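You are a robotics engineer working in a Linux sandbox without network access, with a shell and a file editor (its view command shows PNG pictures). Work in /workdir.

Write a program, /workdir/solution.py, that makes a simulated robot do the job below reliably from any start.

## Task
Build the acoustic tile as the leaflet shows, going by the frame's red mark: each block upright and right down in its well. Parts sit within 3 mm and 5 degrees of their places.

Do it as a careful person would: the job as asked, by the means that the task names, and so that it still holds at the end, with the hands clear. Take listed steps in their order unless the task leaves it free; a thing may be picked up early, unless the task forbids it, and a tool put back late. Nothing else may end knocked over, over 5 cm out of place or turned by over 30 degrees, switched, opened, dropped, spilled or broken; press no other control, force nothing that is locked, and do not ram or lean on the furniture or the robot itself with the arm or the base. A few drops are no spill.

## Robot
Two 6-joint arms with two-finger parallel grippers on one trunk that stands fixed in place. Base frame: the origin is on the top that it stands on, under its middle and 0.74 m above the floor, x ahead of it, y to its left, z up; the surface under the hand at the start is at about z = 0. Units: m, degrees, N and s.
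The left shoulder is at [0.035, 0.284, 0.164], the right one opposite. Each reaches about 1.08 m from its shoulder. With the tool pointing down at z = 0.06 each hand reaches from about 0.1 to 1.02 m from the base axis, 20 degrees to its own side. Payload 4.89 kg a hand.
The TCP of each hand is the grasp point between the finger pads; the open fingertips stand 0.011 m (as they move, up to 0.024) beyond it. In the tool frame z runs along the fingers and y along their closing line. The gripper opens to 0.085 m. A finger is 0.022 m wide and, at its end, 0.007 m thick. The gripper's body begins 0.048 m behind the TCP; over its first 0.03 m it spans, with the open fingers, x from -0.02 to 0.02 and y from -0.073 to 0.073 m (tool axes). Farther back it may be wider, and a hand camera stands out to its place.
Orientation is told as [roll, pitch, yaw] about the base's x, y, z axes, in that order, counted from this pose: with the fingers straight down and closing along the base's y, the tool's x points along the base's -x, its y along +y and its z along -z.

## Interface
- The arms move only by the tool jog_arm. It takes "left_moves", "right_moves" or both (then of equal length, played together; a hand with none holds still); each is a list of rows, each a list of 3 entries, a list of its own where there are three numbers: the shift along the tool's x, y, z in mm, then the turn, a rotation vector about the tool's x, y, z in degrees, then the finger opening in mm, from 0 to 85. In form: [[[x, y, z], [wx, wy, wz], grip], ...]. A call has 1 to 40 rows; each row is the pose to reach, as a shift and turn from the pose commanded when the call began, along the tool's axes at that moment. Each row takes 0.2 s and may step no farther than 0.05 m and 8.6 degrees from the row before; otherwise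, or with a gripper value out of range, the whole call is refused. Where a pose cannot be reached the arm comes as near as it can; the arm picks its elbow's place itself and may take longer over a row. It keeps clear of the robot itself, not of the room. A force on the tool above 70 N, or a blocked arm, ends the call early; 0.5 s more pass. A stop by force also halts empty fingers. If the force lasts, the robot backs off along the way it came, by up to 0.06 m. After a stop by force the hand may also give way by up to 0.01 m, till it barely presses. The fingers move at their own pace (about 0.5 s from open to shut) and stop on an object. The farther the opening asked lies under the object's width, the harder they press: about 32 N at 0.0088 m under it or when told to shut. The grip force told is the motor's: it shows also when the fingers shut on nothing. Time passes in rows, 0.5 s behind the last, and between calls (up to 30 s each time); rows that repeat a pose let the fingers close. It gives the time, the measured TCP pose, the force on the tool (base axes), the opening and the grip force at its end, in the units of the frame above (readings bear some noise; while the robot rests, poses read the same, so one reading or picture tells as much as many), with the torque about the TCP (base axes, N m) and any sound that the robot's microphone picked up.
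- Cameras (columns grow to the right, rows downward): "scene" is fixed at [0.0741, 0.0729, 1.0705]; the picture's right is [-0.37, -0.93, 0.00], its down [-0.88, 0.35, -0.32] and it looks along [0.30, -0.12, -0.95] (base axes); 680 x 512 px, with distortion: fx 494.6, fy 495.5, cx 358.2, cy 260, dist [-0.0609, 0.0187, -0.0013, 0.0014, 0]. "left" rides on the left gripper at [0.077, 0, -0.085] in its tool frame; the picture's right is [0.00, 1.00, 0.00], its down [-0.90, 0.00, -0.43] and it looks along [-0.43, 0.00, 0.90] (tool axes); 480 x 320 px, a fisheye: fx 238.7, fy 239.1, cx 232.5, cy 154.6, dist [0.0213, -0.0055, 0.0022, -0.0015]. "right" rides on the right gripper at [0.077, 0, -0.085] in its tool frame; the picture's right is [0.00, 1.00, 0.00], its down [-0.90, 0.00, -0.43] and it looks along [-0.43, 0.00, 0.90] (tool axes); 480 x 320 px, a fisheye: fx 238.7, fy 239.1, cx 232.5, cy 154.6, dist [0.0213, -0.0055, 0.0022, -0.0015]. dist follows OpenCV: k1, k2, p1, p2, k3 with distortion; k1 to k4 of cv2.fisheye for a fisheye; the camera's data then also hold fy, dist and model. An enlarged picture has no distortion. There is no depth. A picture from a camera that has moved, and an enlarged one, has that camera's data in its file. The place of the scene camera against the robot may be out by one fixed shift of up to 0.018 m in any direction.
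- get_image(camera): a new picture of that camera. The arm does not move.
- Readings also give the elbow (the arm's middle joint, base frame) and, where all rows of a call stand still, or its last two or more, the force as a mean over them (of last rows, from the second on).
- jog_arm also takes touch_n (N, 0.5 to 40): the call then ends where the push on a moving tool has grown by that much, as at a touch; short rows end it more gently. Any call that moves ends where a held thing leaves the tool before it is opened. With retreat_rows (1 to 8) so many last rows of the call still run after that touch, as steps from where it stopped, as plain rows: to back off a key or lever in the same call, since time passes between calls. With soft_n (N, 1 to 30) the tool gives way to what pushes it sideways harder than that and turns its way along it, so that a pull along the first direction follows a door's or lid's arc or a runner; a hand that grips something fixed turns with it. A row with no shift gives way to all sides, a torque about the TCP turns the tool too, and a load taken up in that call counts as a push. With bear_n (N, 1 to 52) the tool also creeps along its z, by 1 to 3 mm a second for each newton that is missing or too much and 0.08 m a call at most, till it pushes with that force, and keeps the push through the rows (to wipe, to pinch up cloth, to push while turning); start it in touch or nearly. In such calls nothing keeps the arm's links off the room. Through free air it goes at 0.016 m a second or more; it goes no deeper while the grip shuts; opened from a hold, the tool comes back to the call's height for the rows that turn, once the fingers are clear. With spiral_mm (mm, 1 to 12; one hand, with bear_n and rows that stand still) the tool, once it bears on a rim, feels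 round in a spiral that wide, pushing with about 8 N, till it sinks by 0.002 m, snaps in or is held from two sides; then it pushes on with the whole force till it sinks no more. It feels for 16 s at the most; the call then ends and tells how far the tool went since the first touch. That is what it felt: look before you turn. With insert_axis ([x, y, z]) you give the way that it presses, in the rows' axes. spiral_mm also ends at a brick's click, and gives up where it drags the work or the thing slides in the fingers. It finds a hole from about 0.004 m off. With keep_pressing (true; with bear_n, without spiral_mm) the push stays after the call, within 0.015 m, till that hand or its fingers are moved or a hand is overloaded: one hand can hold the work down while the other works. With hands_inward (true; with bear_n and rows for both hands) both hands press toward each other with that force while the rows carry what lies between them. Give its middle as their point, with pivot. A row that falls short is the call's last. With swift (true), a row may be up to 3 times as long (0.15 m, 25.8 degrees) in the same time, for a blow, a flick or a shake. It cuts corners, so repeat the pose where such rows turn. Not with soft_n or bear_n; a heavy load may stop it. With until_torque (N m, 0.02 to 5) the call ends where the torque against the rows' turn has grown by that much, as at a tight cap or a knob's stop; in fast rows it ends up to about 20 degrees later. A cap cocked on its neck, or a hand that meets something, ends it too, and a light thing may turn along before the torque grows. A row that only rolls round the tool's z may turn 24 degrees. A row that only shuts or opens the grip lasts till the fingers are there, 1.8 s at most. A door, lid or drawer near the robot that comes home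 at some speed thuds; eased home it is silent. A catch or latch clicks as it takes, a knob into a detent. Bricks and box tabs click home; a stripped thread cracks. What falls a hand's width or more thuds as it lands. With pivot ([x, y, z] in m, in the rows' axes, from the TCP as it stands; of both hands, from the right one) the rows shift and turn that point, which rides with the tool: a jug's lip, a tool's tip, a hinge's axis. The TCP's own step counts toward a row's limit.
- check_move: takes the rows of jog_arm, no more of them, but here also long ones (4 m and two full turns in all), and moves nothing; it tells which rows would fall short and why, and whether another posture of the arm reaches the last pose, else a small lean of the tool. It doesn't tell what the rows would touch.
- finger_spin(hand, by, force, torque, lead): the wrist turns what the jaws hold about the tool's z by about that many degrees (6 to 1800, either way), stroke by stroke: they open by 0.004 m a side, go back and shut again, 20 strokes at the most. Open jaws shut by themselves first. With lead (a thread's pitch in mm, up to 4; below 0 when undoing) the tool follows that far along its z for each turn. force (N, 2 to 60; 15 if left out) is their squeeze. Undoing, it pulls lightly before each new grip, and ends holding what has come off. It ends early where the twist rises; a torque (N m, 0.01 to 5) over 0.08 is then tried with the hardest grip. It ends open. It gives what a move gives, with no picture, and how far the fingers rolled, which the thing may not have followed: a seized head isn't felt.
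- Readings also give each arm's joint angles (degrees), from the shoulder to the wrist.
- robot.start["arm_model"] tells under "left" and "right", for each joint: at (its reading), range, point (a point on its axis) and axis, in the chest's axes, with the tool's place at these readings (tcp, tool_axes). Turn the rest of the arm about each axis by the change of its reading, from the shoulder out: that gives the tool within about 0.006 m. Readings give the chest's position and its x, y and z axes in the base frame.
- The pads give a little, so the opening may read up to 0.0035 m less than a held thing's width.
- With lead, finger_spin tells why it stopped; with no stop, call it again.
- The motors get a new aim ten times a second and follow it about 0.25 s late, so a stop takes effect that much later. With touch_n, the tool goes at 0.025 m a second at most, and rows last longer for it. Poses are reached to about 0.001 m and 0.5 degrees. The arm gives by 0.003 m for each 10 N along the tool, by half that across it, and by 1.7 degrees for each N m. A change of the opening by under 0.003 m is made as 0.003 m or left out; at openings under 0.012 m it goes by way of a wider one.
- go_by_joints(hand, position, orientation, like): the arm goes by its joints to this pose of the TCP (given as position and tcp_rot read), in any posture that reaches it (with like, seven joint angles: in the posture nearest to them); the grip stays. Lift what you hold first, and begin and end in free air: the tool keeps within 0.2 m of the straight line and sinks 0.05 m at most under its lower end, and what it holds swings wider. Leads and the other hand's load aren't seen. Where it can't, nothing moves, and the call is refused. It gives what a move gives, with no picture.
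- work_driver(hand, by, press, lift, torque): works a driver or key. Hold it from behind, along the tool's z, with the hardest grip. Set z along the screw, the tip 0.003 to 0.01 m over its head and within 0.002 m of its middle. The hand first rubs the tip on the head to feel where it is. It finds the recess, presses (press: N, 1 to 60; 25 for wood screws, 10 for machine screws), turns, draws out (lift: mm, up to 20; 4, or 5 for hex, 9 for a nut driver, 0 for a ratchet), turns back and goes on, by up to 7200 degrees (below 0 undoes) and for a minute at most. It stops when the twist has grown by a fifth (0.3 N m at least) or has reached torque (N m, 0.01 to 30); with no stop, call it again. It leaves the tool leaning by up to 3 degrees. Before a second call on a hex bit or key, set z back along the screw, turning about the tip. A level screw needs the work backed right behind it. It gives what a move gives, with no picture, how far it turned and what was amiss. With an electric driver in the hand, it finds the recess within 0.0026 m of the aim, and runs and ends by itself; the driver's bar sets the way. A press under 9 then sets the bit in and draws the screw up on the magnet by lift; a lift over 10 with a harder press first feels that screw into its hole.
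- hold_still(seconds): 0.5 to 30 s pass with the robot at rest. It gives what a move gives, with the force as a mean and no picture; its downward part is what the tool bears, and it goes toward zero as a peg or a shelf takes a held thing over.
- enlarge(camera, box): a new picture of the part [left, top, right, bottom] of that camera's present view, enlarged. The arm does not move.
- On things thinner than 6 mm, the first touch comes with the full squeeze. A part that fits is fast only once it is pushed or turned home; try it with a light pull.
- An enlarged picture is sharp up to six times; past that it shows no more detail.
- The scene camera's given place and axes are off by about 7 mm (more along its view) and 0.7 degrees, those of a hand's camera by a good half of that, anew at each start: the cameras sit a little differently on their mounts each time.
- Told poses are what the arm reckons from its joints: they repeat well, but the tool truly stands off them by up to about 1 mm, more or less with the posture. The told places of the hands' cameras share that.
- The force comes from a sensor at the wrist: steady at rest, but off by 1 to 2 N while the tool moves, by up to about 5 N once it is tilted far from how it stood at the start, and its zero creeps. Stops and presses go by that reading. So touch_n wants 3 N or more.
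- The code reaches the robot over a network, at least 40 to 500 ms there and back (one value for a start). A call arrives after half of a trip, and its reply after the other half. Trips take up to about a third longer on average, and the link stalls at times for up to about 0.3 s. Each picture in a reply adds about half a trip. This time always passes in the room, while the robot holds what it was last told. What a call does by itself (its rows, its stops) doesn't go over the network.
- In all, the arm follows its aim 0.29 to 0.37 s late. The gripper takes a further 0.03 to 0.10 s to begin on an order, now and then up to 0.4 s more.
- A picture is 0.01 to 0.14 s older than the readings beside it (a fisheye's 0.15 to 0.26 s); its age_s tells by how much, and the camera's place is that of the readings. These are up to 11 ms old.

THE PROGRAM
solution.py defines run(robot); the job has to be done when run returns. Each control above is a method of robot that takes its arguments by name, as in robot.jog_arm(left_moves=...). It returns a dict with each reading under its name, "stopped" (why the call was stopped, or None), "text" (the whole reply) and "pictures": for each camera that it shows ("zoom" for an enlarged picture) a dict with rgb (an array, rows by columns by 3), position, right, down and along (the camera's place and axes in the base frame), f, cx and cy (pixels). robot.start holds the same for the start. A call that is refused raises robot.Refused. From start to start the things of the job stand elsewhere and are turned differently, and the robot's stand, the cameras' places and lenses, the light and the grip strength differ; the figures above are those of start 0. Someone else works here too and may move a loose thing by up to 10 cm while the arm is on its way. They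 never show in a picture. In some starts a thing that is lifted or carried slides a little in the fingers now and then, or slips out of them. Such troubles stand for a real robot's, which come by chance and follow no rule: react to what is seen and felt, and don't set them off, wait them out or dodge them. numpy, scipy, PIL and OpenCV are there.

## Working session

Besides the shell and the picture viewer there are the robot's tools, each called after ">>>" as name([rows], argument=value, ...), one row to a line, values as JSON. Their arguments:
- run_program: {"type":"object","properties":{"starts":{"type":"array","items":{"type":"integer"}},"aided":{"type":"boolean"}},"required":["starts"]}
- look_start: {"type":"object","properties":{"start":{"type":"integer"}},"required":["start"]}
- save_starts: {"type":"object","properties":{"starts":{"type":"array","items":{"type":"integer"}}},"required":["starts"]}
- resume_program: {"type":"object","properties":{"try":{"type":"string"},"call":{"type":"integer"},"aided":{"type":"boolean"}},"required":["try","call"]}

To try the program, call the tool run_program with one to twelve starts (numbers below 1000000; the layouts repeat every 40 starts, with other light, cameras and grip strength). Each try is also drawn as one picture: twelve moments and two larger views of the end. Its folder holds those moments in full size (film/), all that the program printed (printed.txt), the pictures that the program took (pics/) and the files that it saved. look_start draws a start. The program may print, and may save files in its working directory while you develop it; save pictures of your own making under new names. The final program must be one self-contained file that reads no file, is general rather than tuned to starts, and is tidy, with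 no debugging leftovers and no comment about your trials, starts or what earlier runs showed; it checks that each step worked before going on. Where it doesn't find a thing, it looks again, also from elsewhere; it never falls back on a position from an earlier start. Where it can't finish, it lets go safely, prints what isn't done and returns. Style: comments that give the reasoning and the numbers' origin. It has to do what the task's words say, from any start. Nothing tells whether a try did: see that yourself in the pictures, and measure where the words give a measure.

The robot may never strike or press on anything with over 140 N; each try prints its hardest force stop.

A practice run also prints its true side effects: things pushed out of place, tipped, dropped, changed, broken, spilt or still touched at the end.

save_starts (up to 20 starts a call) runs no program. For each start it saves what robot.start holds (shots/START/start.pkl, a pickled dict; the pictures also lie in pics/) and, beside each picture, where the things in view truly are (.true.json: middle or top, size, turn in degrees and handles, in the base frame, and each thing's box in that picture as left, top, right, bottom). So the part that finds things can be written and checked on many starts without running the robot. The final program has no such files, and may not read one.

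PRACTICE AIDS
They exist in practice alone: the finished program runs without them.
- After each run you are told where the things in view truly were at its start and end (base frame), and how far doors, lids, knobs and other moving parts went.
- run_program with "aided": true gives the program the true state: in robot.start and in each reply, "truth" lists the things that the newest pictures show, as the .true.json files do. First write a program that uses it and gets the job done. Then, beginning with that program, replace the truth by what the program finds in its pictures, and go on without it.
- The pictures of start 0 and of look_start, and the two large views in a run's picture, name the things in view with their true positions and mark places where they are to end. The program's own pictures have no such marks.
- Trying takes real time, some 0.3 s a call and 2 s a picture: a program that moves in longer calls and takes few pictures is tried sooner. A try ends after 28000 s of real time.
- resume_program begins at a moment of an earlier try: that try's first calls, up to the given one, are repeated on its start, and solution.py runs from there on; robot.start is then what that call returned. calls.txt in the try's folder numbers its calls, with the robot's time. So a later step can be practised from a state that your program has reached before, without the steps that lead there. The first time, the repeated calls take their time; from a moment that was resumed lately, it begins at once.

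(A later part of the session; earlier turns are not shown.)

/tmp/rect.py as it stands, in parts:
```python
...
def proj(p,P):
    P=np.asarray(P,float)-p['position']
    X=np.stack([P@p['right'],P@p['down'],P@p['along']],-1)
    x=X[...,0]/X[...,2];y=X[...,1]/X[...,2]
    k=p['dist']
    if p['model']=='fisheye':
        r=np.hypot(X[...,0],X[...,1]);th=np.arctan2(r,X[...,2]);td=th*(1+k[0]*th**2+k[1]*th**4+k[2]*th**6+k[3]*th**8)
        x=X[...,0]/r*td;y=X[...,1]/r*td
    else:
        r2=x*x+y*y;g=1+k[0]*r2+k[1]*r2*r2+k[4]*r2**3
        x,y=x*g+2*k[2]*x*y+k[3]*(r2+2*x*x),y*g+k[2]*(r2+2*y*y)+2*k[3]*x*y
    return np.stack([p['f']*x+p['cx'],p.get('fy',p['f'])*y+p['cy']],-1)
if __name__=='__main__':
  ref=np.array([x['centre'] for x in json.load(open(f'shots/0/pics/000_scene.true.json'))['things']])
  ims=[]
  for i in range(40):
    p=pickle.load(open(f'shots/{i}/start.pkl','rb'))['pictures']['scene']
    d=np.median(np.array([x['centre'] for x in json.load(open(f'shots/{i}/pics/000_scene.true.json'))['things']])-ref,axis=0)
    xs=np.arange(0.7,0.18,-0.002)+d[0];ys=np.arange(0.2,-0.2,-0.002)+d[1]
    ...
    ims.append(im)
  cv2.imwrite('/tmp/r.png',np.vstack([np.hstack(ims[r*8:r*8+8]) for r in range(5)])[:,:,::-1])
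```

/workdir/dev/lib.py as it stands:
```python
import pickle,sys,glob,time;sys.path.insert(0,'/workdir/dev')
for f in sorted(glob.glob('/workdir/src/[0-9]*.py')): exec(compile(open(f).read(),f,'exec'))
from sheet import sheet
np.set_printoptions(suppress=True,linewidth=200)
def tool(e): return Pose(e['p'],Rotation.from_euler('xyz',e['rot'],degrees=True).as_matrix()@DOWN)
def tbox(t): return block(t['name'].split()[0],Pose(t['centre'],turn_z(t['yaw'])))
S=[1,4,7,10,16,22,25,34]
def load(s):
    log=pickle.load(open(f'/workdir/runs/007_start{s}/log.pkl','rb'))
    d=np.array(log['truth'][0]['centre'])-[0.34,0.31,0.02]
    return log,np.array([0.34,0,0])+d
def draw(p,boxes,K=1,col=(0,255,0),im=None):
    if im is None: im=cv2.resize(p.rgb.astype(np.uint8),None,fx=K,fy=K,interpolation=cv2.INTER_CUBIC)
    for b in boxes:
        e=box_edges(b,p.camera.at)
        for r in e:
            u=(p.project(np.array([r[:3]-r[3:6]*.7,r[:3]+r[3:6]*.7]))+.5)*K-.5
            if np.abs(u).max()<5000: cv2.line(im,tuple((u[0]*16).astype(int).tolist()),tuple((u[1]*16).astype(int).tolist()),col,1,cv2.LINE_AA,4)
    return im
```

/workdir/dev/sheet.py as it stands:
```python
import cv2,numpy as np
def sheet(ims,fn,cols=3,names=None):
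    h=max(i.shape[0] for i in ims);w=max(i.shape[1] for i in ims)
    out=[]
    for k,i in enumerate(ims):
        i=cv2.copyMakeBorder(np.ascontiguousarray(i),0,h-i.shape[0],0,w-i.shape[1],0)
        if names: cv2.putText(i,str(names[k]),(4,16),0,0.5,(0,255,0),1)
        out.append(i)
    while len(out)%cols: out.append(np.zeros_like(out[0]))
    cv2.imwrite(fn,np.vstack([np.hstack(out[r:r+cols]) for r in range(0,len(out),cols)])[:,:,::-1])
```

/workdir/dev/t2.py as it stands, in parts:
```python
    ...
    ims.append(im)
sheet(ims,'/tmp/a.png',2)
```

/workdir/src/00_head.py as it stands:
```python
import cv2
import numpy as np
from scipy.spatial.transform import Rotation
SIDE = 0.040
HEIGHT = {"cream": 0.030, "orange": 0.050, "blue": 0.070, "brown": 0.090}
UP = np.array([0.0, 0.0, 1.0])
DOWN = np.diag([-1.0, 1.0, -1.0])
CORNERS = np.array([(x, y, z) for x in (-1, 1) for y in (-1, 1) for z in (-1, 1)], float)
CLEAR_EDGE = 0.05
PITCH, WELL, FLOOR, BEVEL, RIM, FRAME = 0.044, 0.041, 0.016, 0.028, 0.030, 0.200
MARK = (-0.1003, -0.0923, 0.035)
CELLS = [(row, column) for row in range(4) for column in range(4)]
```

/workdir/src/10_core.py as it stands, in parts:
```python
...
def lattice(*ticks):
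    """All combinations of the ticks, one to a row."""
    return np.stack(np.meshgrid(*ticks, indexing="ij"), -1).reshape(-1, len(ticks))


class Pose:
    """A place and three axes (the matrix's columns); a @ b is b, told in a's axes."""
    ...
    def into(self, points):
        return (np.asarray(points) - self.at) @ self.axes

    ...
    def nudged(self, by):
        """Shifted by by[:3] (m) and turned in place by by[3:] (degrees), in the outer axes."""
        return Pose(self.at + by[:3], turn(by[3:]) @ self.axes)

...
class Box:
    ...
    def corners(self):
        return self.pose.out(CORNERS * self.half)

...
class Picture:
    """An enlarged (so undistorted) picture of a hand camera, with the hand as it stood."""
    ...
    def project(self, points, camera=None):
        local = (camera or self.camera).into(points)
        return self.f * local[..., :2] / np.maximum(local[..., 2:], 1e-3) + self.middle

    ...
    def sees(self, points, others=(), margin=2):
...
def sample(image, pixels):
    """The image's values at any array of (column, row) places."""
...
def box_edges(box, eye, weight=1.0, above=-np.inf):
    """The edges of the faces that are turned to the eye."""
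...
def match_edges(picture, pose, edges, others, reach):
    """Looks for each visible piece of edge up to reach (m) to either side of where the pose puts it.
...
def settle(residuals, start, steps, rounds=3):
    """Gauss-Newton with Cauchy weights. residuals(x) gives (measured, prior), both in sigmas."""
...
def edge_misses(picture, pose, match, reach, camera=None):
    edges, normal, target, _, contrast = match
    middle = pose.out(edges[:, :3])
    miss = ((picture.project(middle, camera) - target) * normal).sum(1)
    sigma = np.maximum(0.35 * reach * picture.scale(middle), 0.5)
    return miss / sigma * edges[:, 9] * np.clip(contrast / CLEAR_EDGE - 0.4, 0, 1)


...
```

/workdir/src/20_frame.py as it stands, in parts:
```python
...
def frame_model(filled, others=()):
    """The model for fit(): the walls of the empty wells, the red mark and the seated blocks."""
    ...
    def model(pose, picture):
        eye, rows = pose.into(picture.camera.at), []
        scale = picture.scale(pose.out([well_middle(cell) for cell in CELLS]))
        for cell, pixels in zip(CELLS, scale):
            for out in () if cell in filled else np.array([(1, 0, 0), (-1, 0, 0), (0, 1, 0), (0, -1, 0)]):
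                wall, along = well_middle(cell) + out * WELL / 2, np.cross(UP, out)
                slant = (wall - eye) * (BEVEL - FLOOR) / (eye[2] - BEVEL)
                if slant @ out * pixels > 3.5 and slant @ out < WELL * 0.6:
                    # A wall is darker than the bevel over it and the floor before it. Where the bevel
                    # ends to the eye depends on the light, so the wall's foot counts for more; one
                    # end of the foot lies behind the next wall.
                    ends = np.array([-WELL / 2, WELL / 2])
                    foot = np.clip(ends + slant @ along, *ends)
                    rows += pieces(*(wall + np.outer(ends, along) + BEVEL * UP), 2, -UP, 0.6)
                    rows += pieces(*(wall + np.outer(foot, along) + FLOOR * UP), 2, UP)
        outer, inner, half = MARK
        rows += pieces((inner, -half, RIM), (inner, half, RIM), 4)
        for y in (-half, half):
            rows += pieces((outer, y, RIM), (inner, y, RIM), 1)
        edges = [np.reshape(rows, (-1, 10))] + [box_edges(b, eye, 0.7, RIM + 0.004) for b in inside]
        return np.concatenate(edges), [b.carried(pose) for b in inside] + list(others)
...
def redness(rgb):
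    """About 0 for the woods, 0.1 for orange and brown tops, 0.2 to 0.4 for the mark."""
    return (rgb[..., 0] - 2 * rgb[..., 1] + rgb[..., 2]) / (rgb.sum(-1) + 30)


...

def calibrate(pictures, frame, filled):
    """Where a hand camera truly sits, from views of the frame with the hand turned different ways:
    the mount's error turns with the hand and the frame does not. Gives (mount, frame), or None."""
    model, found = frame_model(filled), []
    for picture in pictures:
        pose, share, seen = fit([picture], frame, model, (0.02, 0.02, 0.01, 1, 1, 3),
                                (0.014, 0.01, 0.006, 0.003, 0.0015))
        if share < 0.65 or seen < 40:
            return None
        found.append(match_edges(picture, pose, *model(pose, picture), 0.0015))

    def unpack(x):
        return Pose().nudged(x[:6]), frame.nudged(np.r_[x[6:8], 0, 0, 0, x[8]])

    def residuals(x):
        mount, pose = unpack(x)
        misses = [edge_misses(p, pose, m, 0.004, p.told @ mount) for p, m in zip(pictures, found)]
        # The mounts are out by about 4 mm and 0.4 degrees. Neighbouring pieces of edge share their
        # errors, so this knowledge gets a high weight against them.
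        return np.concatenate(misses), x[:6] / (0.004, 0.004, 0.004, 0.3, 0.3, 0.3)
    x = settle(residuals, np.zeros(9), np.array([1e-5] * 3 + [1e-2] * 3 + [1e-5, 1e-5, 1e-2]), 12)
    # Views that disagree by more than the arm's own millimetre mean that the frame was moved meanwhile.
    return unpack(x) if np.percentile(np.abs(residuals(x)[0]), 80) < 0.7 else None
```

```bash
cd /workdir; cat > dev/t4.py <<'E'
exec(open('/workdir/dev/lib.py').read())
for s in S:
    log,c=load(s)
    p=Picture(log['mid']['pic'],tool(log['mid']),0.085)
    print(s,[ (np.round((q[0].at-c)*1000,1),round(q[1],2),q[2]) for q in [fit([p],Pose(c),frame_model({}),(0.02, 0.02, 0.004, 0, 0, 5), (0.014, 0.01, 0.006, 0.003, 0.002))]], redness(sample(p.smooth,p.project(c+np.array([[-0.096+d,0,0.03] for d in np.arange(-0.012,0.012,0.002)])))).round(2))
E
python3 dev/t4.py
```

```text
1 [(array([-1. , -1.2,  0.5]), np.float64(1.0), 6)] [ 0.05  0.15  0.21  0.21  0.15  0.05 -0.01 -0.02 -0.02 -0.01 -0.01 -0.01]
4 [(array([ 2.1, -3.4,  2.6]), np.float64(1.0), 10)] [-0.01 -0.    0.06  0.14  0.17  0.16  0.09  0.   -0.03 -0.03 -0.03 -0.03]
7 [(array([ 3.5, -3.4, -1.7]), np.float64(1.0), 6)] [0.02 0.02 0.04 0.13 0.22 0.24 0.2  0.1  0.02 0.01 0.01 0.01]
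10 [(array([10.6,  0.8, -1.9]), np.float64(1.0), 6)] [0.01 0.01 0.02 0.02 0.02 0.03 0.07 0.13 0.18 0.19 0.14 0.06]
16 [(array([ 2.7, -2.7, -0.1]), np.float64(1.0), 6)] [-0.    0.    0.04  0.13  0.18  0.18  0.13  0.04 -0.01 -0.02 -0.02 -0.02]
22 [(array([ 1.2,  3.2, -1.9]), np.float64(1.0), 6)] [-0.    0.02  0.1   0.18  0.19  0.15  0.05 -0.01 -0.02 -0.02 -0.01 -0.01]
25 [(array([2.4, 0.7, 1.5]), np.float64(1.0), 14)] [-0.01  0.01  0.07  0.16  0.19  0.17  0.09  0.   -0.02 -0.02 -0.02 -0.02]
34 [(array([12.4, -3.8,  3.8]), np.float64(1.0), 18)] [-0.01 -0.    0.   -0.   -0.01 -0.    0.03  0.13  0.22  0.24  0.21  0.1 ]
```

```bash
cd /workdir; sed -i 's/if slant @ out \* pixels > 3.5 and/if slant @ out * pixels > min(3.5, 0.002 * pixels) and/' src/20_frame.py; python3 dev/t4.py | cut -c1-80;  python3 dev/t3.py
```

```text
1 [(array([-5.9, -1.5,  7.1]), np.float64(1.0), 86)] [ 0.05  0.15  0.21  0.21  0
4 [(array([-2.8, -0.7,  5.9]), np.float64(1.0), 102)] [-0.01 -0.    0.06  0.14  
7 [(array([-2.1, -3.6, -0.5]), np.float64(1.0), 86)] [0.02 0.02 0.04 0.13 0.22 0
10 [(array([5.3, 2.2, 1.7]), np.float64(1.0), 86)] [0.01 0.01 0.02 0.02 0.02 0.0
16 [(array([-2.2, -1.7,  5.7]), np.float64(1.0), 86)] [-0.    0.    0.04  0.13  
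22 [(array([-4.3,  3.1, -1.4]), np.float64(1.0), 86)] [-0.    0.02  0.1   0.18  
25 [(array([-3.3,  0.7,  0.7]), np.float64(1.0), 102)] [-0.01  0.01  0.07  0.16 
34 [(array([ 7.1, -2.5,  5.8]), np.float64(1.0), 86)] [-0.01 -0.    0.   -0.   -
1 find [-5.9 -1.5  0. ] -0.12 0.19
    left [1.6 1.6 8.6] [-0.1   0.03  0.  ] [([0.6, 0.6], 0.89), ([0.5, 0.4], 0.97), ([0.5, 0.6], 0.92)] 0.41
       blocks 16 [ 0.93  0.4  -4.57  0.95] [1.01 0.87 2.03 0.04] 0.83
       wood [145. 120.  86.]
    right [ 2.6  2.4 -4. ] [ 0.21 -0.05 -0.04] [([0.4, -1.2], 0.98), ([0.3, -1.1], 0.98), ([0.4, -1.0], 0.89)] 0.39
       blocks 18 [ 1.23 -1.16 -5.37  0.96] [0.81 1.05 2.44 0.06] 0.8
       wood [162. 133. 101.]
4 find [-2.8 -0.7  0. ] -0.21 0.18
    left [ 0.5 -0.6  4.5] [-0.02  0.09  0.04] [([-0.2, 0.1], 0.99), ([-0.1, 0.0], 1.0), ([-0.2, 0.1], 1.0)] 0.41
       blocks 17 [ 1.13 -0.15 -4.47  0.95] [0.93 0.77 1.79 0.06] 0.8
       wood [198. 173. 126.]
    right [-1.   1.9 -3.2] [0.07 0.01 0.01] [([0.0, -0.2], 0.97), ([-0.1, -0.2], 0.99), ([-0.0, -0.1], 0.97)] 0.36
       blocks 18 [ 1.2  -1.01 -5.62  0.95] [0.92 1.11 1.86 0.04] 0.87
       wood [214. 181. 131.]
7 find [-2.  -3.6 -0. ] -0.09 0.13
    left [ 2.7  1.2 -1.8] [-0.11  0.01 -0.01] [([0.1, 0.0], 0.96), ([0.2, -0.1], 0.99), ([0.2, -0.1], 0.96)] 0.27
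       blocks 18 [ 1.27  0.5  -5.7   0.95] [1.02 1.15 1.78 0.06] 0.78
       wood [211. 164. 112.]
    right [-1.  -3.   1.7] [ 0.15 -0.03 -0.01] [([0.7, -1.1], 0.97), ([0.7, -1.3], 1.0), ([0.6, -1.2], 0.86)] 0.27
       blocks 18 [ 1.8  -1.31 -5.18  0.96] [0.97 1.04 1.73 0.05] 0.84
       wood [202. 167. 120.]
10 find [5.3 2.2 0. ] 0.05 0.2
    left [-0.4 -5.1 -1.8] [ 0.07 -0.15 -0.08] [([0.6, -0.1], 0.96), ([0.9, -0.2], 0.97), ([0.7, -0.4], 0.9)] 0.31
       blocks 17 [ 2.26  0.22 -5.38  0.97] [1.2  0.84 1.87 0.05] 0.83
       wood [181. 146. 106.]
    right [-2.   0.3  1.8] [ 0.16 -0.05 -0.01] [([1.1, -0.6], 0.95), ([1.4, -0.5], 0.95), ([1.3, -0.7], 0.88)] 0.33
       blocks 18 [ 2.34 -0.8  -5.45  0.95] [0.88 0.97 1.57 0.05] 0.87
       wood [183. 154. 115.]
16 find [-2.2 -1.7  0. ] -0.02 0.17
    left [-0.1 -0.7  4.4] [-0.06  0.13  0.06] [([0.3, -0.5], 0.99), ([0.3, -0.7], 0.97), ([0.3, -0.6], 0.89)] 0.3
       blocks 17 [ 1.92  0.32 -5.14  0.98] [1.09 0.94 1.6  0.03] 0.91
       wood [158. 133.  98.]
    right [ 3.  -1.7  7.2] [-0.02  0.21  0.08] [([0.2, -0.3], 0.94), ([0.3, -0.6], 0.96), ([0.1, -0.6], 0.97)] 0.32
       blocks 16 [ 1.08 -0.58 -4.77  0.96] [0.86 1.06 1.89 0.05] 0.84
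       wood [186. 156. 113.]
22 find [-4.4  3.1 -0. ] -0.02 0.12
    left [-2.7  3.9 -1.9] [-0.09 -0.1  -0.03] [([0.2, -0.0], 0.96), ([0.0, -0.3], 0.99), ([-0.0, 0.0], 0.95)] 0.28
       blocks 17 [ 1.35  0.01 -4.63  0.97] [0.72 0.7  1.49 0.04] 0.88
       wood [162. 140. 105.]
    right [-0.3 -0.6 -2.4] [0.1  0.02 0.01] [([-0.3, -0.6], 0.99), ([-0.2, -0.6], 0.99), ([-0.2, -0.6], 0.93)] 0.3
       blocks 18 [ 0.79 -0.98 -4.99  0.95] [0.72 0.93 1.67 0.06] 0.8
       wood [171. 146. 110.]
25 find [-3.3  0.7  0. ] 0.18 0.13
    left [-1.5  2.7  0.2] [-0.08  0.07  0.04] [([-0.3, -0.0], 0.99), ([0.0, -0.3], 0.99), ([-0.2, -0.4], 0.96)] 0.27
       blocks 17 [ 1.25 -0.84 -5.57  0.93] [0.87 1.17 1.45 0.07] 0.78
       wood [194. 165. 121.]
    right [0.6 3.3 6.1] [0.02 0.08 0.03] [([0.1, -0.8], 0.98), ([0.1, -0.7], 0.99), ([0.1, -0.7], 0.94)] 0.29
       blocks 17 [ 0.95 -0.37 -5.57  0.96] [0.97 1.19 1.71 0.05] 0.83
       wood [192. 159. 116.]
34 find [ 7.1 -2.5  0. ] 0.04 0.12
    left [ 1.6 -5.9  1.1] [0.25 0.06 0.02] [([0.1, -0.7], 0.92), ([0.1, -0.5], 0.97), ([0.2, -0.6], 0.93)] 0.27
       blocks 18 [ 1.61 -0.25 -5.18  0.95] [0.95 0.96 2.82 0.07] 0.72
       wood [148. 118.  83.]
    right [ 0.6 -2.3  3.6] [ 0.22 -0.16 -0.07] [([-1.3, -0.1], 0.92), ([-0.9, -0.2], 0.92), ([-1.0, -0.5], 0.86)] 0.28
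       blocks 17 [ 0.48 -0.62 -5.86  0.96] [1.02 1.07 2.05 0.06] 0.79
       wood [152. 123.  87.]
```

```bash
cd /workdir; cat > dev/t5.py <<'E'
exec(open('/workdir/dev/lib.py').read())
log=pickle.load(open('runs/005_start0/log.pkl','rb'))
P=[([0.37,0,0.15],[0,0,0]),([0.34,0.02,0.15],[0,0,90]),([0.34,-0.02,0.15],[0,0,-90]),([0.33,0,0.13],[0,-20,0]),([0.31,0,0.07],[0,0,0])]
pics=[]
for k,(p,o) in enumerate(P):
    for n in (f'fr{k}',f'fr{k}z'):
        pics.append((log[n]['pictures']['zoom'],tool(dict(p=p,rot=o))))
pics.append((log['bottom']['pictures']['zoom'],pics[-1][1]))
c=Pose([0.34,0,0])
PITCH=0.0445;WELL=0.0415
m,fr=calibrate([Picture(*pics[k],0.085) for k in (0,2,4)],c,{});print(m.at,fr.at)
pics=[Picture(*a,0.085,m) for a in pics]
model=frame_model({})
ms=[]
for p in pics:
    q=fit([p],fr,model,(.002,.002,.002,0,0,0.5),(0.003,0.0015,0.001))
    mm=match_edges(p,q[0],*model(q[0],p),0.0008);k=mm[0][:,6:9].any(1);ms.append(tuple(a[k] for a in mm));print(q[1:],end=' ')
def res(x):
    mount=Pose().nudged(x[:6]);fr=c.nudged(np.r_[x[6:8],0,0,0,x[8]]);out=[]
    for p,m in zip(pics,ms):
        e=m[0].copy();top=e[:,2]>0.02;e[:,2]+=np.where(top,x[12],x[9])
        ax=np.argmin(np.abs(e[:,3:5]),1);r=np.arange(len(e));v=e[r,ax]
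        cell=np.round(v/PITCH-0.5)+0.5
        e[r,ax]+=np.sign(v-cell*PITCH)*x[10]+cell*x[11]
        out.append(edge_misses(p,fr,(e,)+m[1:],0.001,p.told@mount))
    return np.concatenate(out),x[:6]/[.01,.01,.01,1,1,1]
x=settle(res,np.r_[m.at,np.zeros(10)],np.array([1e-5]*3+[1e-2]*3+[1e-5,1e-5,1e-2,1e-5,1e-5,1e-5,1e-5]),20)
print('\n',np.round(x[:3]*1000,1),x[3:6].round(2),x[6:9].round(4),'floor',FLOOR+x[9],'well',WELL+2*x[10],'pitch',PITCH+x[11],'bevel',BEVEL+x[12],res(x)[0].std())
mount=Pose().nudged(x[:6]);fr=c.nudged(np.r_[x[6:8],0,0,0,x[8]])
ims=[]
for k in (8,9):
    p=pics[k];p.camera=p.told@mount
    g=lattice(np.arange(-0.105,-0.04,0.0001),np.arange(-0.01,0.055,0.0001),[0.030]).reshape(650,-1,3)
    im=sample(p.rgb,p.project(fr.out(g))).astype(np.uint8).copy()
    im[::50,::6]=(0,255,0);im[::6,::50]=(0,255,0);ims.append(im)
sheet(ims,'/tmp/a.png',2)
E
python3 dev/t5.py
```

```text
[ 0.00393377  0.00414592 -0.00008596] [ 0.34012627 -0.00044393  0.        ]
(np.float64(0.9393939393939394), 132) (np.float64(1.0), 43) (np.float64(0.9694656488549618), 131) (np.float64(1.0), 38) (np.float64(0.8956521739130435), 115) (np.float64(0.9736842105263158), 38) (np.float64(0.9618320610687023), 131) (np.float64(1.0), 45) (np.float64(0.9473684210526315), 76) (np.float64(1.0), 13) (np.float64(1.0), 47) 
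 [ 3.1  4.  -0.4] [-0.21  0.35 -0.1 ] [ 0.0002 -0.0004  0.2209] floor 0.016737521475224903 well 0.04112159629397898 pitch 0.04448796817126455 bevel 0.028780821713547917 0.3638156599831703
```

View /tmp/a.png

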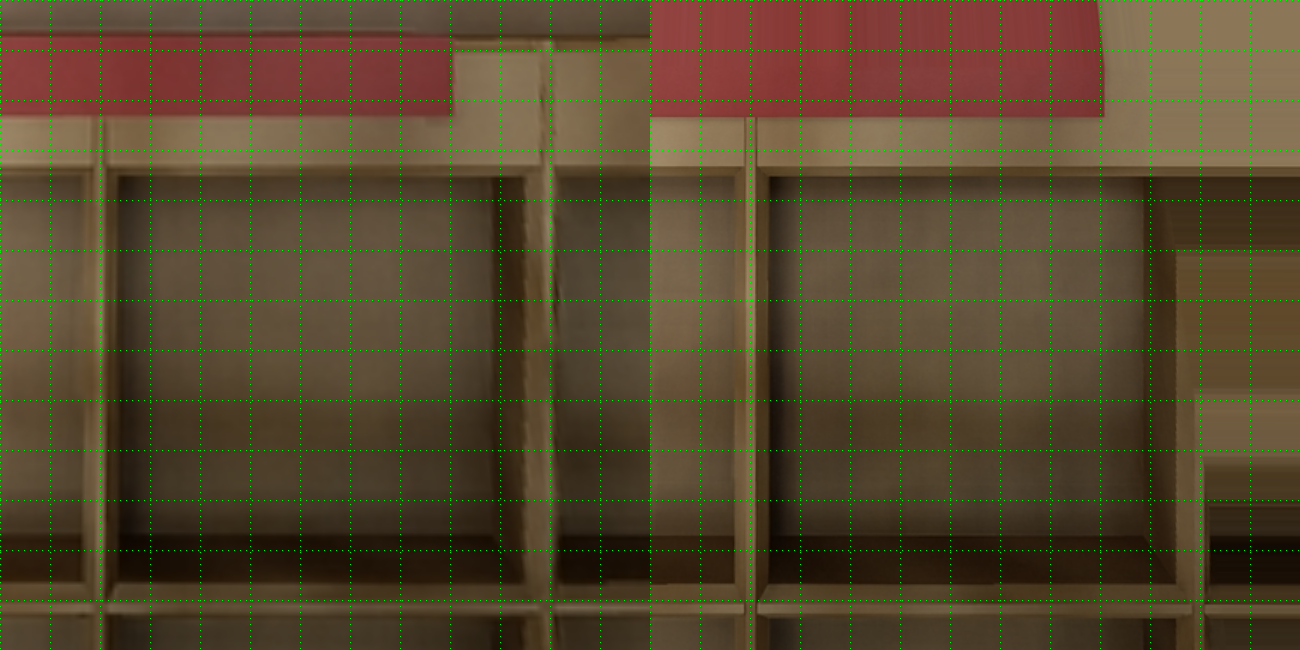

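```bash
cd /workdir; sed -i 's/^PITCH, WELL.*/PITCH, WELL, FLOOR, BEVEL, RIM, FRAME = 0.0445, 0.041, 0.016, 0.028, 0.030, 0.202/; s/^MARK = .*/MARK = (-0.1015, -0.0935, 0.035)/' src/00_head.py; python3 dev/t3.py | grep blocks | head -8; cat > dev/t6.py <<'E'
exec(open('/workdir/dev/lib.py').read())
M,rows=pickle.load(open('dev/mounts.pkl','rb'))
im=np.full((700,1400,3),255,np.uint8)
for kind in HEIGHT:
  for top in (True,False):
    F=[]
    for s,side,n,k,t,c,lvl in rows:
        if k!=kind or t!=top: continue
        w=M[s,side,'w'];l=np.log(c+6);lw=np.log(w+6)
        f=np.array([l[0]-l[1]-(lw[0]-lw[1]),l[1]-l[2]-(lw[1]-lw[2]),np.log(c.mean()+6)-np.log(lvl+6)]);F.append(f)
        col={'cream':(200,180,0),'orange':(255,100,0),'blue':(0,0,255),'brown':(90,40,20)}[k]
        cv2.circle(im,(int(350+f[0]*350),int(350-f[1]*350)),3,col,-1 if t else 1)
        cv2.circle(im,(int(1050+f[0]*350),int(200-f[2]*200)),3,col,-1 if t else 1)
    F=np.array(F);print(kind,top,len(F),np.percentile(F,[1,50,99],axis=0).T.round(2).tolist())
cv2.line(im,(350,0),(350,700),(0,0,0));cv2.line(im,(0,350),(700,350),(0,0,0));cv2.line(im,(1050,0),(1050,700),(0,0,0));cv2.line(im,(700,200),(1400,200),(0,0,0))
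cv2.imwrite('/tmp/a.png',im[:,:,::-1])
E
python3 dev/t6.py
```

```text
       blocks 17 [ 0.64  0.6  -3.41  0.96] [1.1  1.09 1.86 0.04] 0.83
       blocks 18 [ 0.8  -1.1  -4.28  0.96] [0.74 1.14 1.62 0.05] 0.8
       blocks 17 [ 0.66 -0.26 -3.39  0.94] [0.91 0.94 1.48 0.06] 0.8
       blocks 18 [ 0.69 -1.06 -4.23  0.96] [0.97 1.22 1.76 0.04] 0.87
       blocks 18 [ 0.77  0.64 -4.22  0.96] [1.   1.28 1.62 0.04] 0.86
       blocks 18 [ 1.27 -1.25 -3.62  0.97] [1.03 1.12 1.62 0.05] 0.84
       blocks 18 [ 1.7   0.26 -3.96  0.97] [1.2  0.96 1.63 0.04] 0.88
       blocks 18 [ 1.89 -0.82 -4.1   0.95] [0.91 1.04 1.31 0.05] 0.87
cream True 89 [[-0.15, -0.09, -0.06], [-0.16, -0.12, -0.09], [-0.03, 0.11, 0.42]]
cream False 72 [[-0.11, -0.03, 0.01], [-0.15, -0.05, 0.01], [-1.14, -0.63, -0.48]]
orange True 80 [[0.13, 0.25, 0.39], [-0.03, 0.1, 0.34], [-0.46, -0.25, 0.04]]
orange False 85 [[0.3, 0.42, 0.51], [0.09, 0.2, 0.38], [-1.47, -1.24, -0.78]]
blue True 71 [[-0.5, -0.37, -0.28], [-0.59, -0.51, -0.43], [-0.72, -0.36, -0.12]]
blue False 66 [[-0.5, -0.36, -0.22], [-0.62, -0.51, -0.43], [-1.65, -1.37, -1.11]]
brown True 40 [[0.03, 0.09, 0.12], [-0.19, -0.14, -0.09], [-0.85, -0.66, -0.36]]
brown False 48 [[0.07, 0.18, 0.29], [-0.17, -0.1, -0.01], [-2.15, -1.8, -1.44]]
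```

View /tmp/a.png

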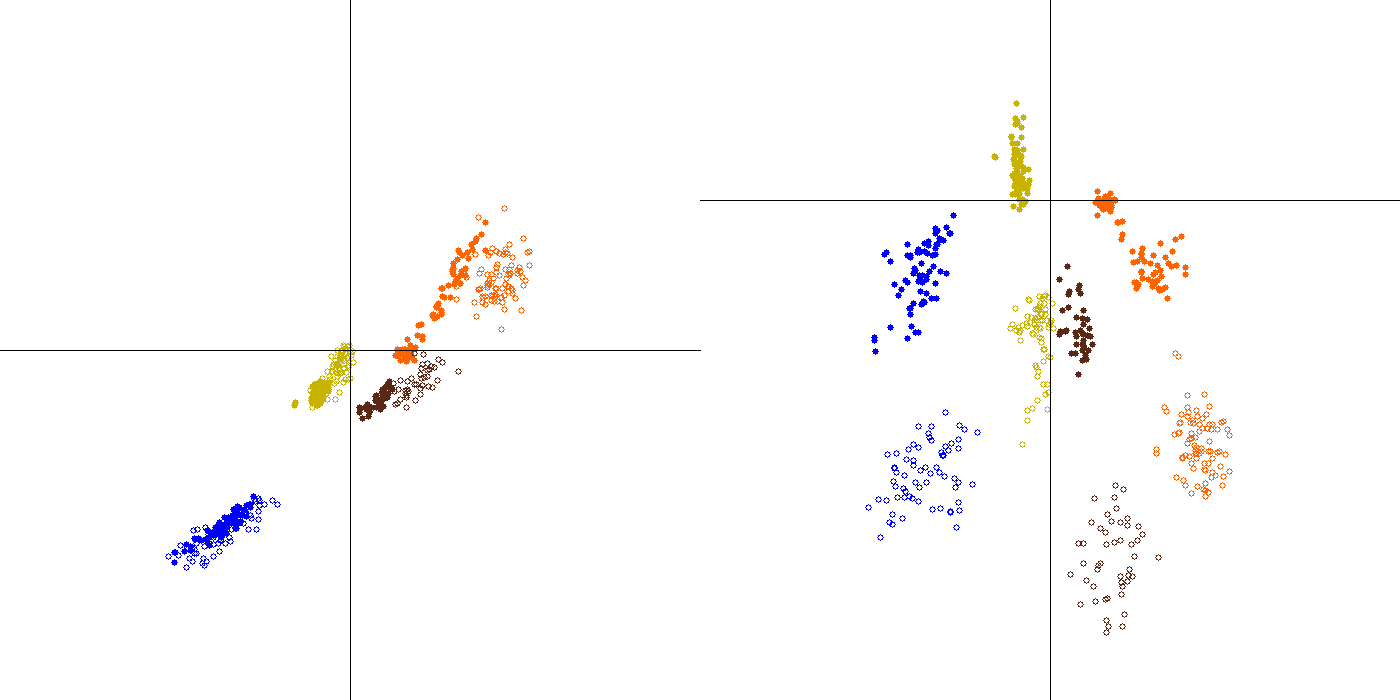

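```bash
cd /workdir; cat > dev/t7.py <<'E'
exec(open('/workdir/dev/lib.py').read())
M,rows=pickle.load(open('dev/mounts.pkl','rb'))
PALETTE = {
 "cream": [(-0.09,-0.12,0.15),(-0.08,-0.11,-0.15),(-0.045,-0.06,-0.65)],
 "orange": [(0.16,0.0,0.0),(0.3,0.18,-0.3),(0.42,0.2,-1.2)],
 "blue": [(-0.33,-0.47,-0.3),(-0.45,-0.57,-0.5),(-0.33,-0.49,-1.4)],
 "brown": [(0.08,-0.14,-0.65),(0.17,-0.1,-1.7),(0.10,-0.13,-2.1)],
 None: [(0.01,0,0),(0.02,0.02,-0.6),(0.12,0.2,-1.2),(-0.18,-0.37,-0.4),(-0.16,-0.34,-1.1),(-0.14,-0.25,0.2),(-0.06,-0.18,-2.2),(-0.06,-0.18,-1.2),(0.45,-0.25,-0.3),(-0.7,-0.3,-0.7)]}
def tones(p,wood):
    l=np.log(cv2.GaussianBlur(p.rgb,(0,0),1.2)+6)-np.log(wood+6)
    lum=np.log((p.smooth.mean(2)+6)/(np.percentile(p.rgb.mean(2),75)+6))
    return np.dstack([l[...,0]-l[...,1],l[...,1]-l[...,2],lum]).astype(np.float32)
ims=[]
for s,n in ((1,'right_survey'),(7,'left_survey'),(34,'right_tray'),(4,'right_hover'),(16,'left_hover'),(10,'mid')):
    log,c=load(s);e=log[n];side='right' if n[0]=='r' else 'left'
    p=Picture(e['pic'],tool(e),0.085);t=tones(p,M[s,side,'w'])
    D=np.stack([np.min([(((t-q)*(1,1,0.15))**2).sum(-1) for q in v],0) for v in PALETTE.values()],-1)
    w=np.exp(-(D-D.min(-1,keepdims=True))/0.004);w/=w.sum(-1,keepdims=True)
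    ims.append((w@np.array([(255,255,180),(255,120,0),(0,80,255),(150,0,120),(0,0,0)])*0.8+0.2*p.rgb).astype(np.uint8))
sheet(ims,'/tmp/a.png')
# apparent shrink
R={}
for s in S[:5]:
  log,c=load(s)
  for side in ('left','right'):
    m=Pose(*M[s,side])
    for n in ('survey','tray','hover'):
        e=log[f'{side}_{n}'];p=Picture(e['pic'],tool(e),0.058 if n=='hover' else 0.085,m)
        B=[tbox(t) for t in e['truth'] if 'block' in t['name']]
        for b in B:
            o=[x for x in B if x is not b]
            if not p.sees(b.corners()[1::2],o).all(): continue
            for sh in (0,0.0006):
                bb=Box(Pose(),2*b.half-sh)
                q=fit([p],b.pose,lambda pose,p:(box_edges(bb,pose.into(p.camera.at)),o),(.01,.01,.02,0,0,5))
                R.setdefault((n,b.kind,sh),[]).append((q[0].at-b.pose.at)*1000)
for k in sorted(R): print(k,len(R[k]),np.mean(R[k],0).round(1),np.std(R[k],0).round(1))
E
python3 dev/t7.py
```

```text
('hover', 'blue', 0) 10 [ 1.9 -0.4 -3.2] [1.1 0.5 0.9]
('hover', 'blue', 0.0006) 10 [ 0.5 -0.3 -1. ] [0.6 0.4 0.9]
('hover', 'cream', 0) 16 [ 1.2 -0.1 -4.7] [0.9 1.4 0.4]
('hover', 'cream', 0.0006) 16 [ 0.5 -0.4 -1.7] [0.5 0.6 0.4]
('hover', 'orange', 0) 10 [ 1.8 -0.4 -4. ] [0.5 2.  0.3]
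('hover', 'orange', 0.0006) 10 [ 0.7 -0.4 -1.4] [0.5 0.9 0.3]
('survey', 'blue', 0) 20 [ 1.7  0.  -5.2] [1.3 1.2 3.1]
('survey', 'blue', 0.0006) 20 [ 0.2 -0.3 -0.9] [1.  0.7 3. ]
('survey', 'brown', 0) 20 [ 2.5 -0.5 -4.8] [1.9 2.4 4.3]
('survey', 'brown', 0.0006) 20 [ 0.4 -0.5 -0.7] [1.8 1.5 4.2]
('survey', 'cream', 0) 20 [ 0.2 -0.2 -5.1] [0.6 1.6 2.5]
('survey', 'cream', 0.0006) 20 [-0.3 -0.8  0.2] [0.6 1.1 2.6]
('survey', 'orange', 0) 20 [ 0.6 -0.3 -9.1] [0.9 1.9 2.8]
('survey', 'orange', 0.0006) 20 [ 0.1 -0.6 -4. ] [0.6 0.9 2.7]
('tray', 'blue', 0) 15 [ 1.6 -0.6 -3.2] [1.1 0.7 1.7]
('tray', 'blue', 0.0006) 15 [ 0.2 -0.2  0.1] [0.8 0.6 1.7]
('tray', 'brown', 0) 5 [ 2.9 -0.8 -4.6] [0.8 0.6 0.5]
('tray', 'brown', 0.0006) 5 [ 1.  -0.8 -1.8] [0.8 0.6 0.5]
('tray', 'cream', 0) 20 [ 0.8 -0.  -5.3] [0.8 1.5 1.3]
('tray', 'cream', 0.0006) 20 [ 0.2 -0.3 -1.2] [0.5 0.8 1.2]
('tray', 'orange', 0) 20 [ 0.9 -0.3 -6.2] [0.9 1.9 0.8]
('tray', 'orange', 0.0006) 20 [ 0.4 -0.3 -2.5] [0.6 0.9 0.7]
```

View /tmp/a.png

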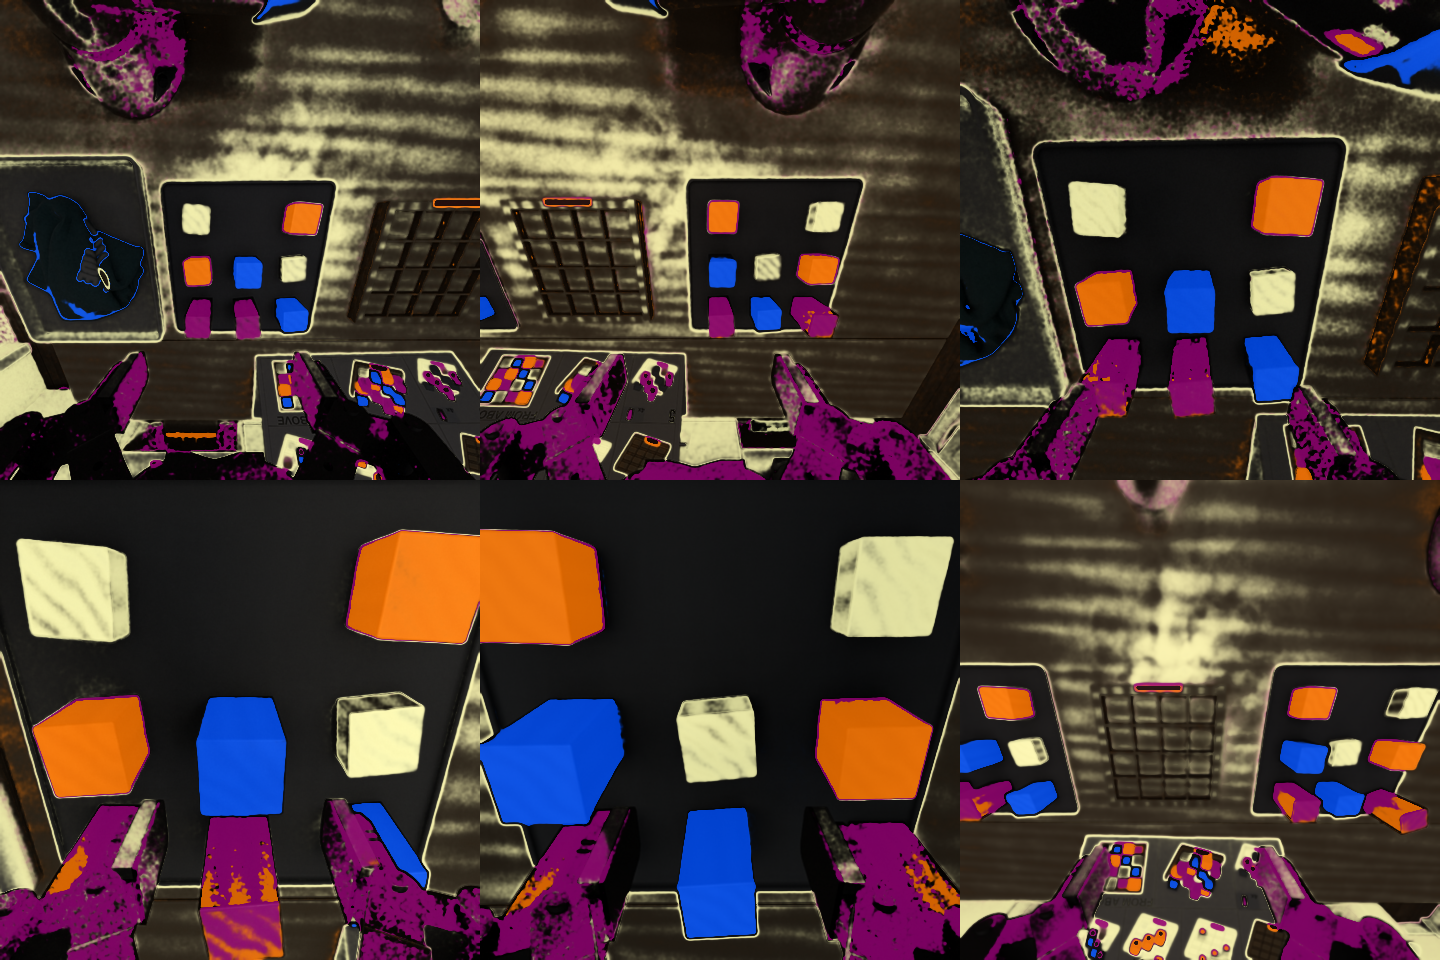

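```bash
cd /workdir; cat > dev/t8.py <<'E'
exec(open('/workdir/dev/lib.py').read())
M,rows=pickle.load(open('dev/mounts.pkl','rb'))
ims=[]
for s in (7,):
    log,c=load(s);m=Pose(*M[s,'right'])
    for z in (0.04,0.06,0.08):
        o=[]
        for n in ('right_survey','right_tray'):
            e=log[n];p=Picture(e['pic'],tool(e),0.085,m)
            g=lattice(np.arange(0.16,-0.2,-0.001),np.arange(-0.3,-0.66,-0.001),[z]).reshape(360,-1,3)+c
            o.append(sample(p.rgb,p.project(g)))
        im=np.dstack([o[0].mean(2),o[1].mean(2),o[1].mean(2)]).astype(np.uint8).copy();im[::50,::6]=(0,255,0);im[::6,::50]=(0,255,0);ims.append(im)
for i in (4,9,39):
    p=pickle.load(open(f'shots/{i}/start.pkl','rb'))['pictures']['scene']['rgb']
    ims.append(cv2.resize(p[152:,320:] if i!=9 else p[60:240,330:510],(360,360)))
sheet(ims,'/tmp/a.png')
E
python3 dev/t8.py; cat > /tmp/r2.py <<'E'
import sys;sys.path.insert(0,'/tmp')
from rect import *
ref=np.array([x['centre'] for x in json.load(open(f'shots/0/pics/000_scene.true.json'))['things']])
ims=[]
for i in range(40):
    p=pickle.load(open(f'shots/{i}/start.pkl','rb'))['pictures']['scene']
    if p['position'][2]<0.8: continue
    d=np.median(np.array([x['centre'] for x in json.load(open(f'shots/{i}/pics/000_scene.true.json'))['things']])-ref,axis=0)
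    X,Y=np.meshgrid(np.arange(0.7,0.1,-0.005)+d[0],np.arange(0.8,-0.8,-0.005)+d[1],indexing='ij')
    uv=proj(p,np.stack([X,Y,0*X+0.03],-1)).astype(np.float32)
    im=cv2.remap(cv2.GaussianBlur(p['rgb'],(0,0),1),uv[...,0],uv[...,1],cv2.INTER_LINEAR)
    cv2.putText(im,str(i),(2,110),0,0.5,(0,255,0),1)
    ims.append(im)
ims=ims[:24]
cv2.imwrite('/tmp/r.png',np.vstack([np.hstack(ims[r*4:r*4+4]) for r in range(len(ims)//4)])[:,:,::-1])
E
python3 /tmp/r2.py
```

```text
(no output)
```

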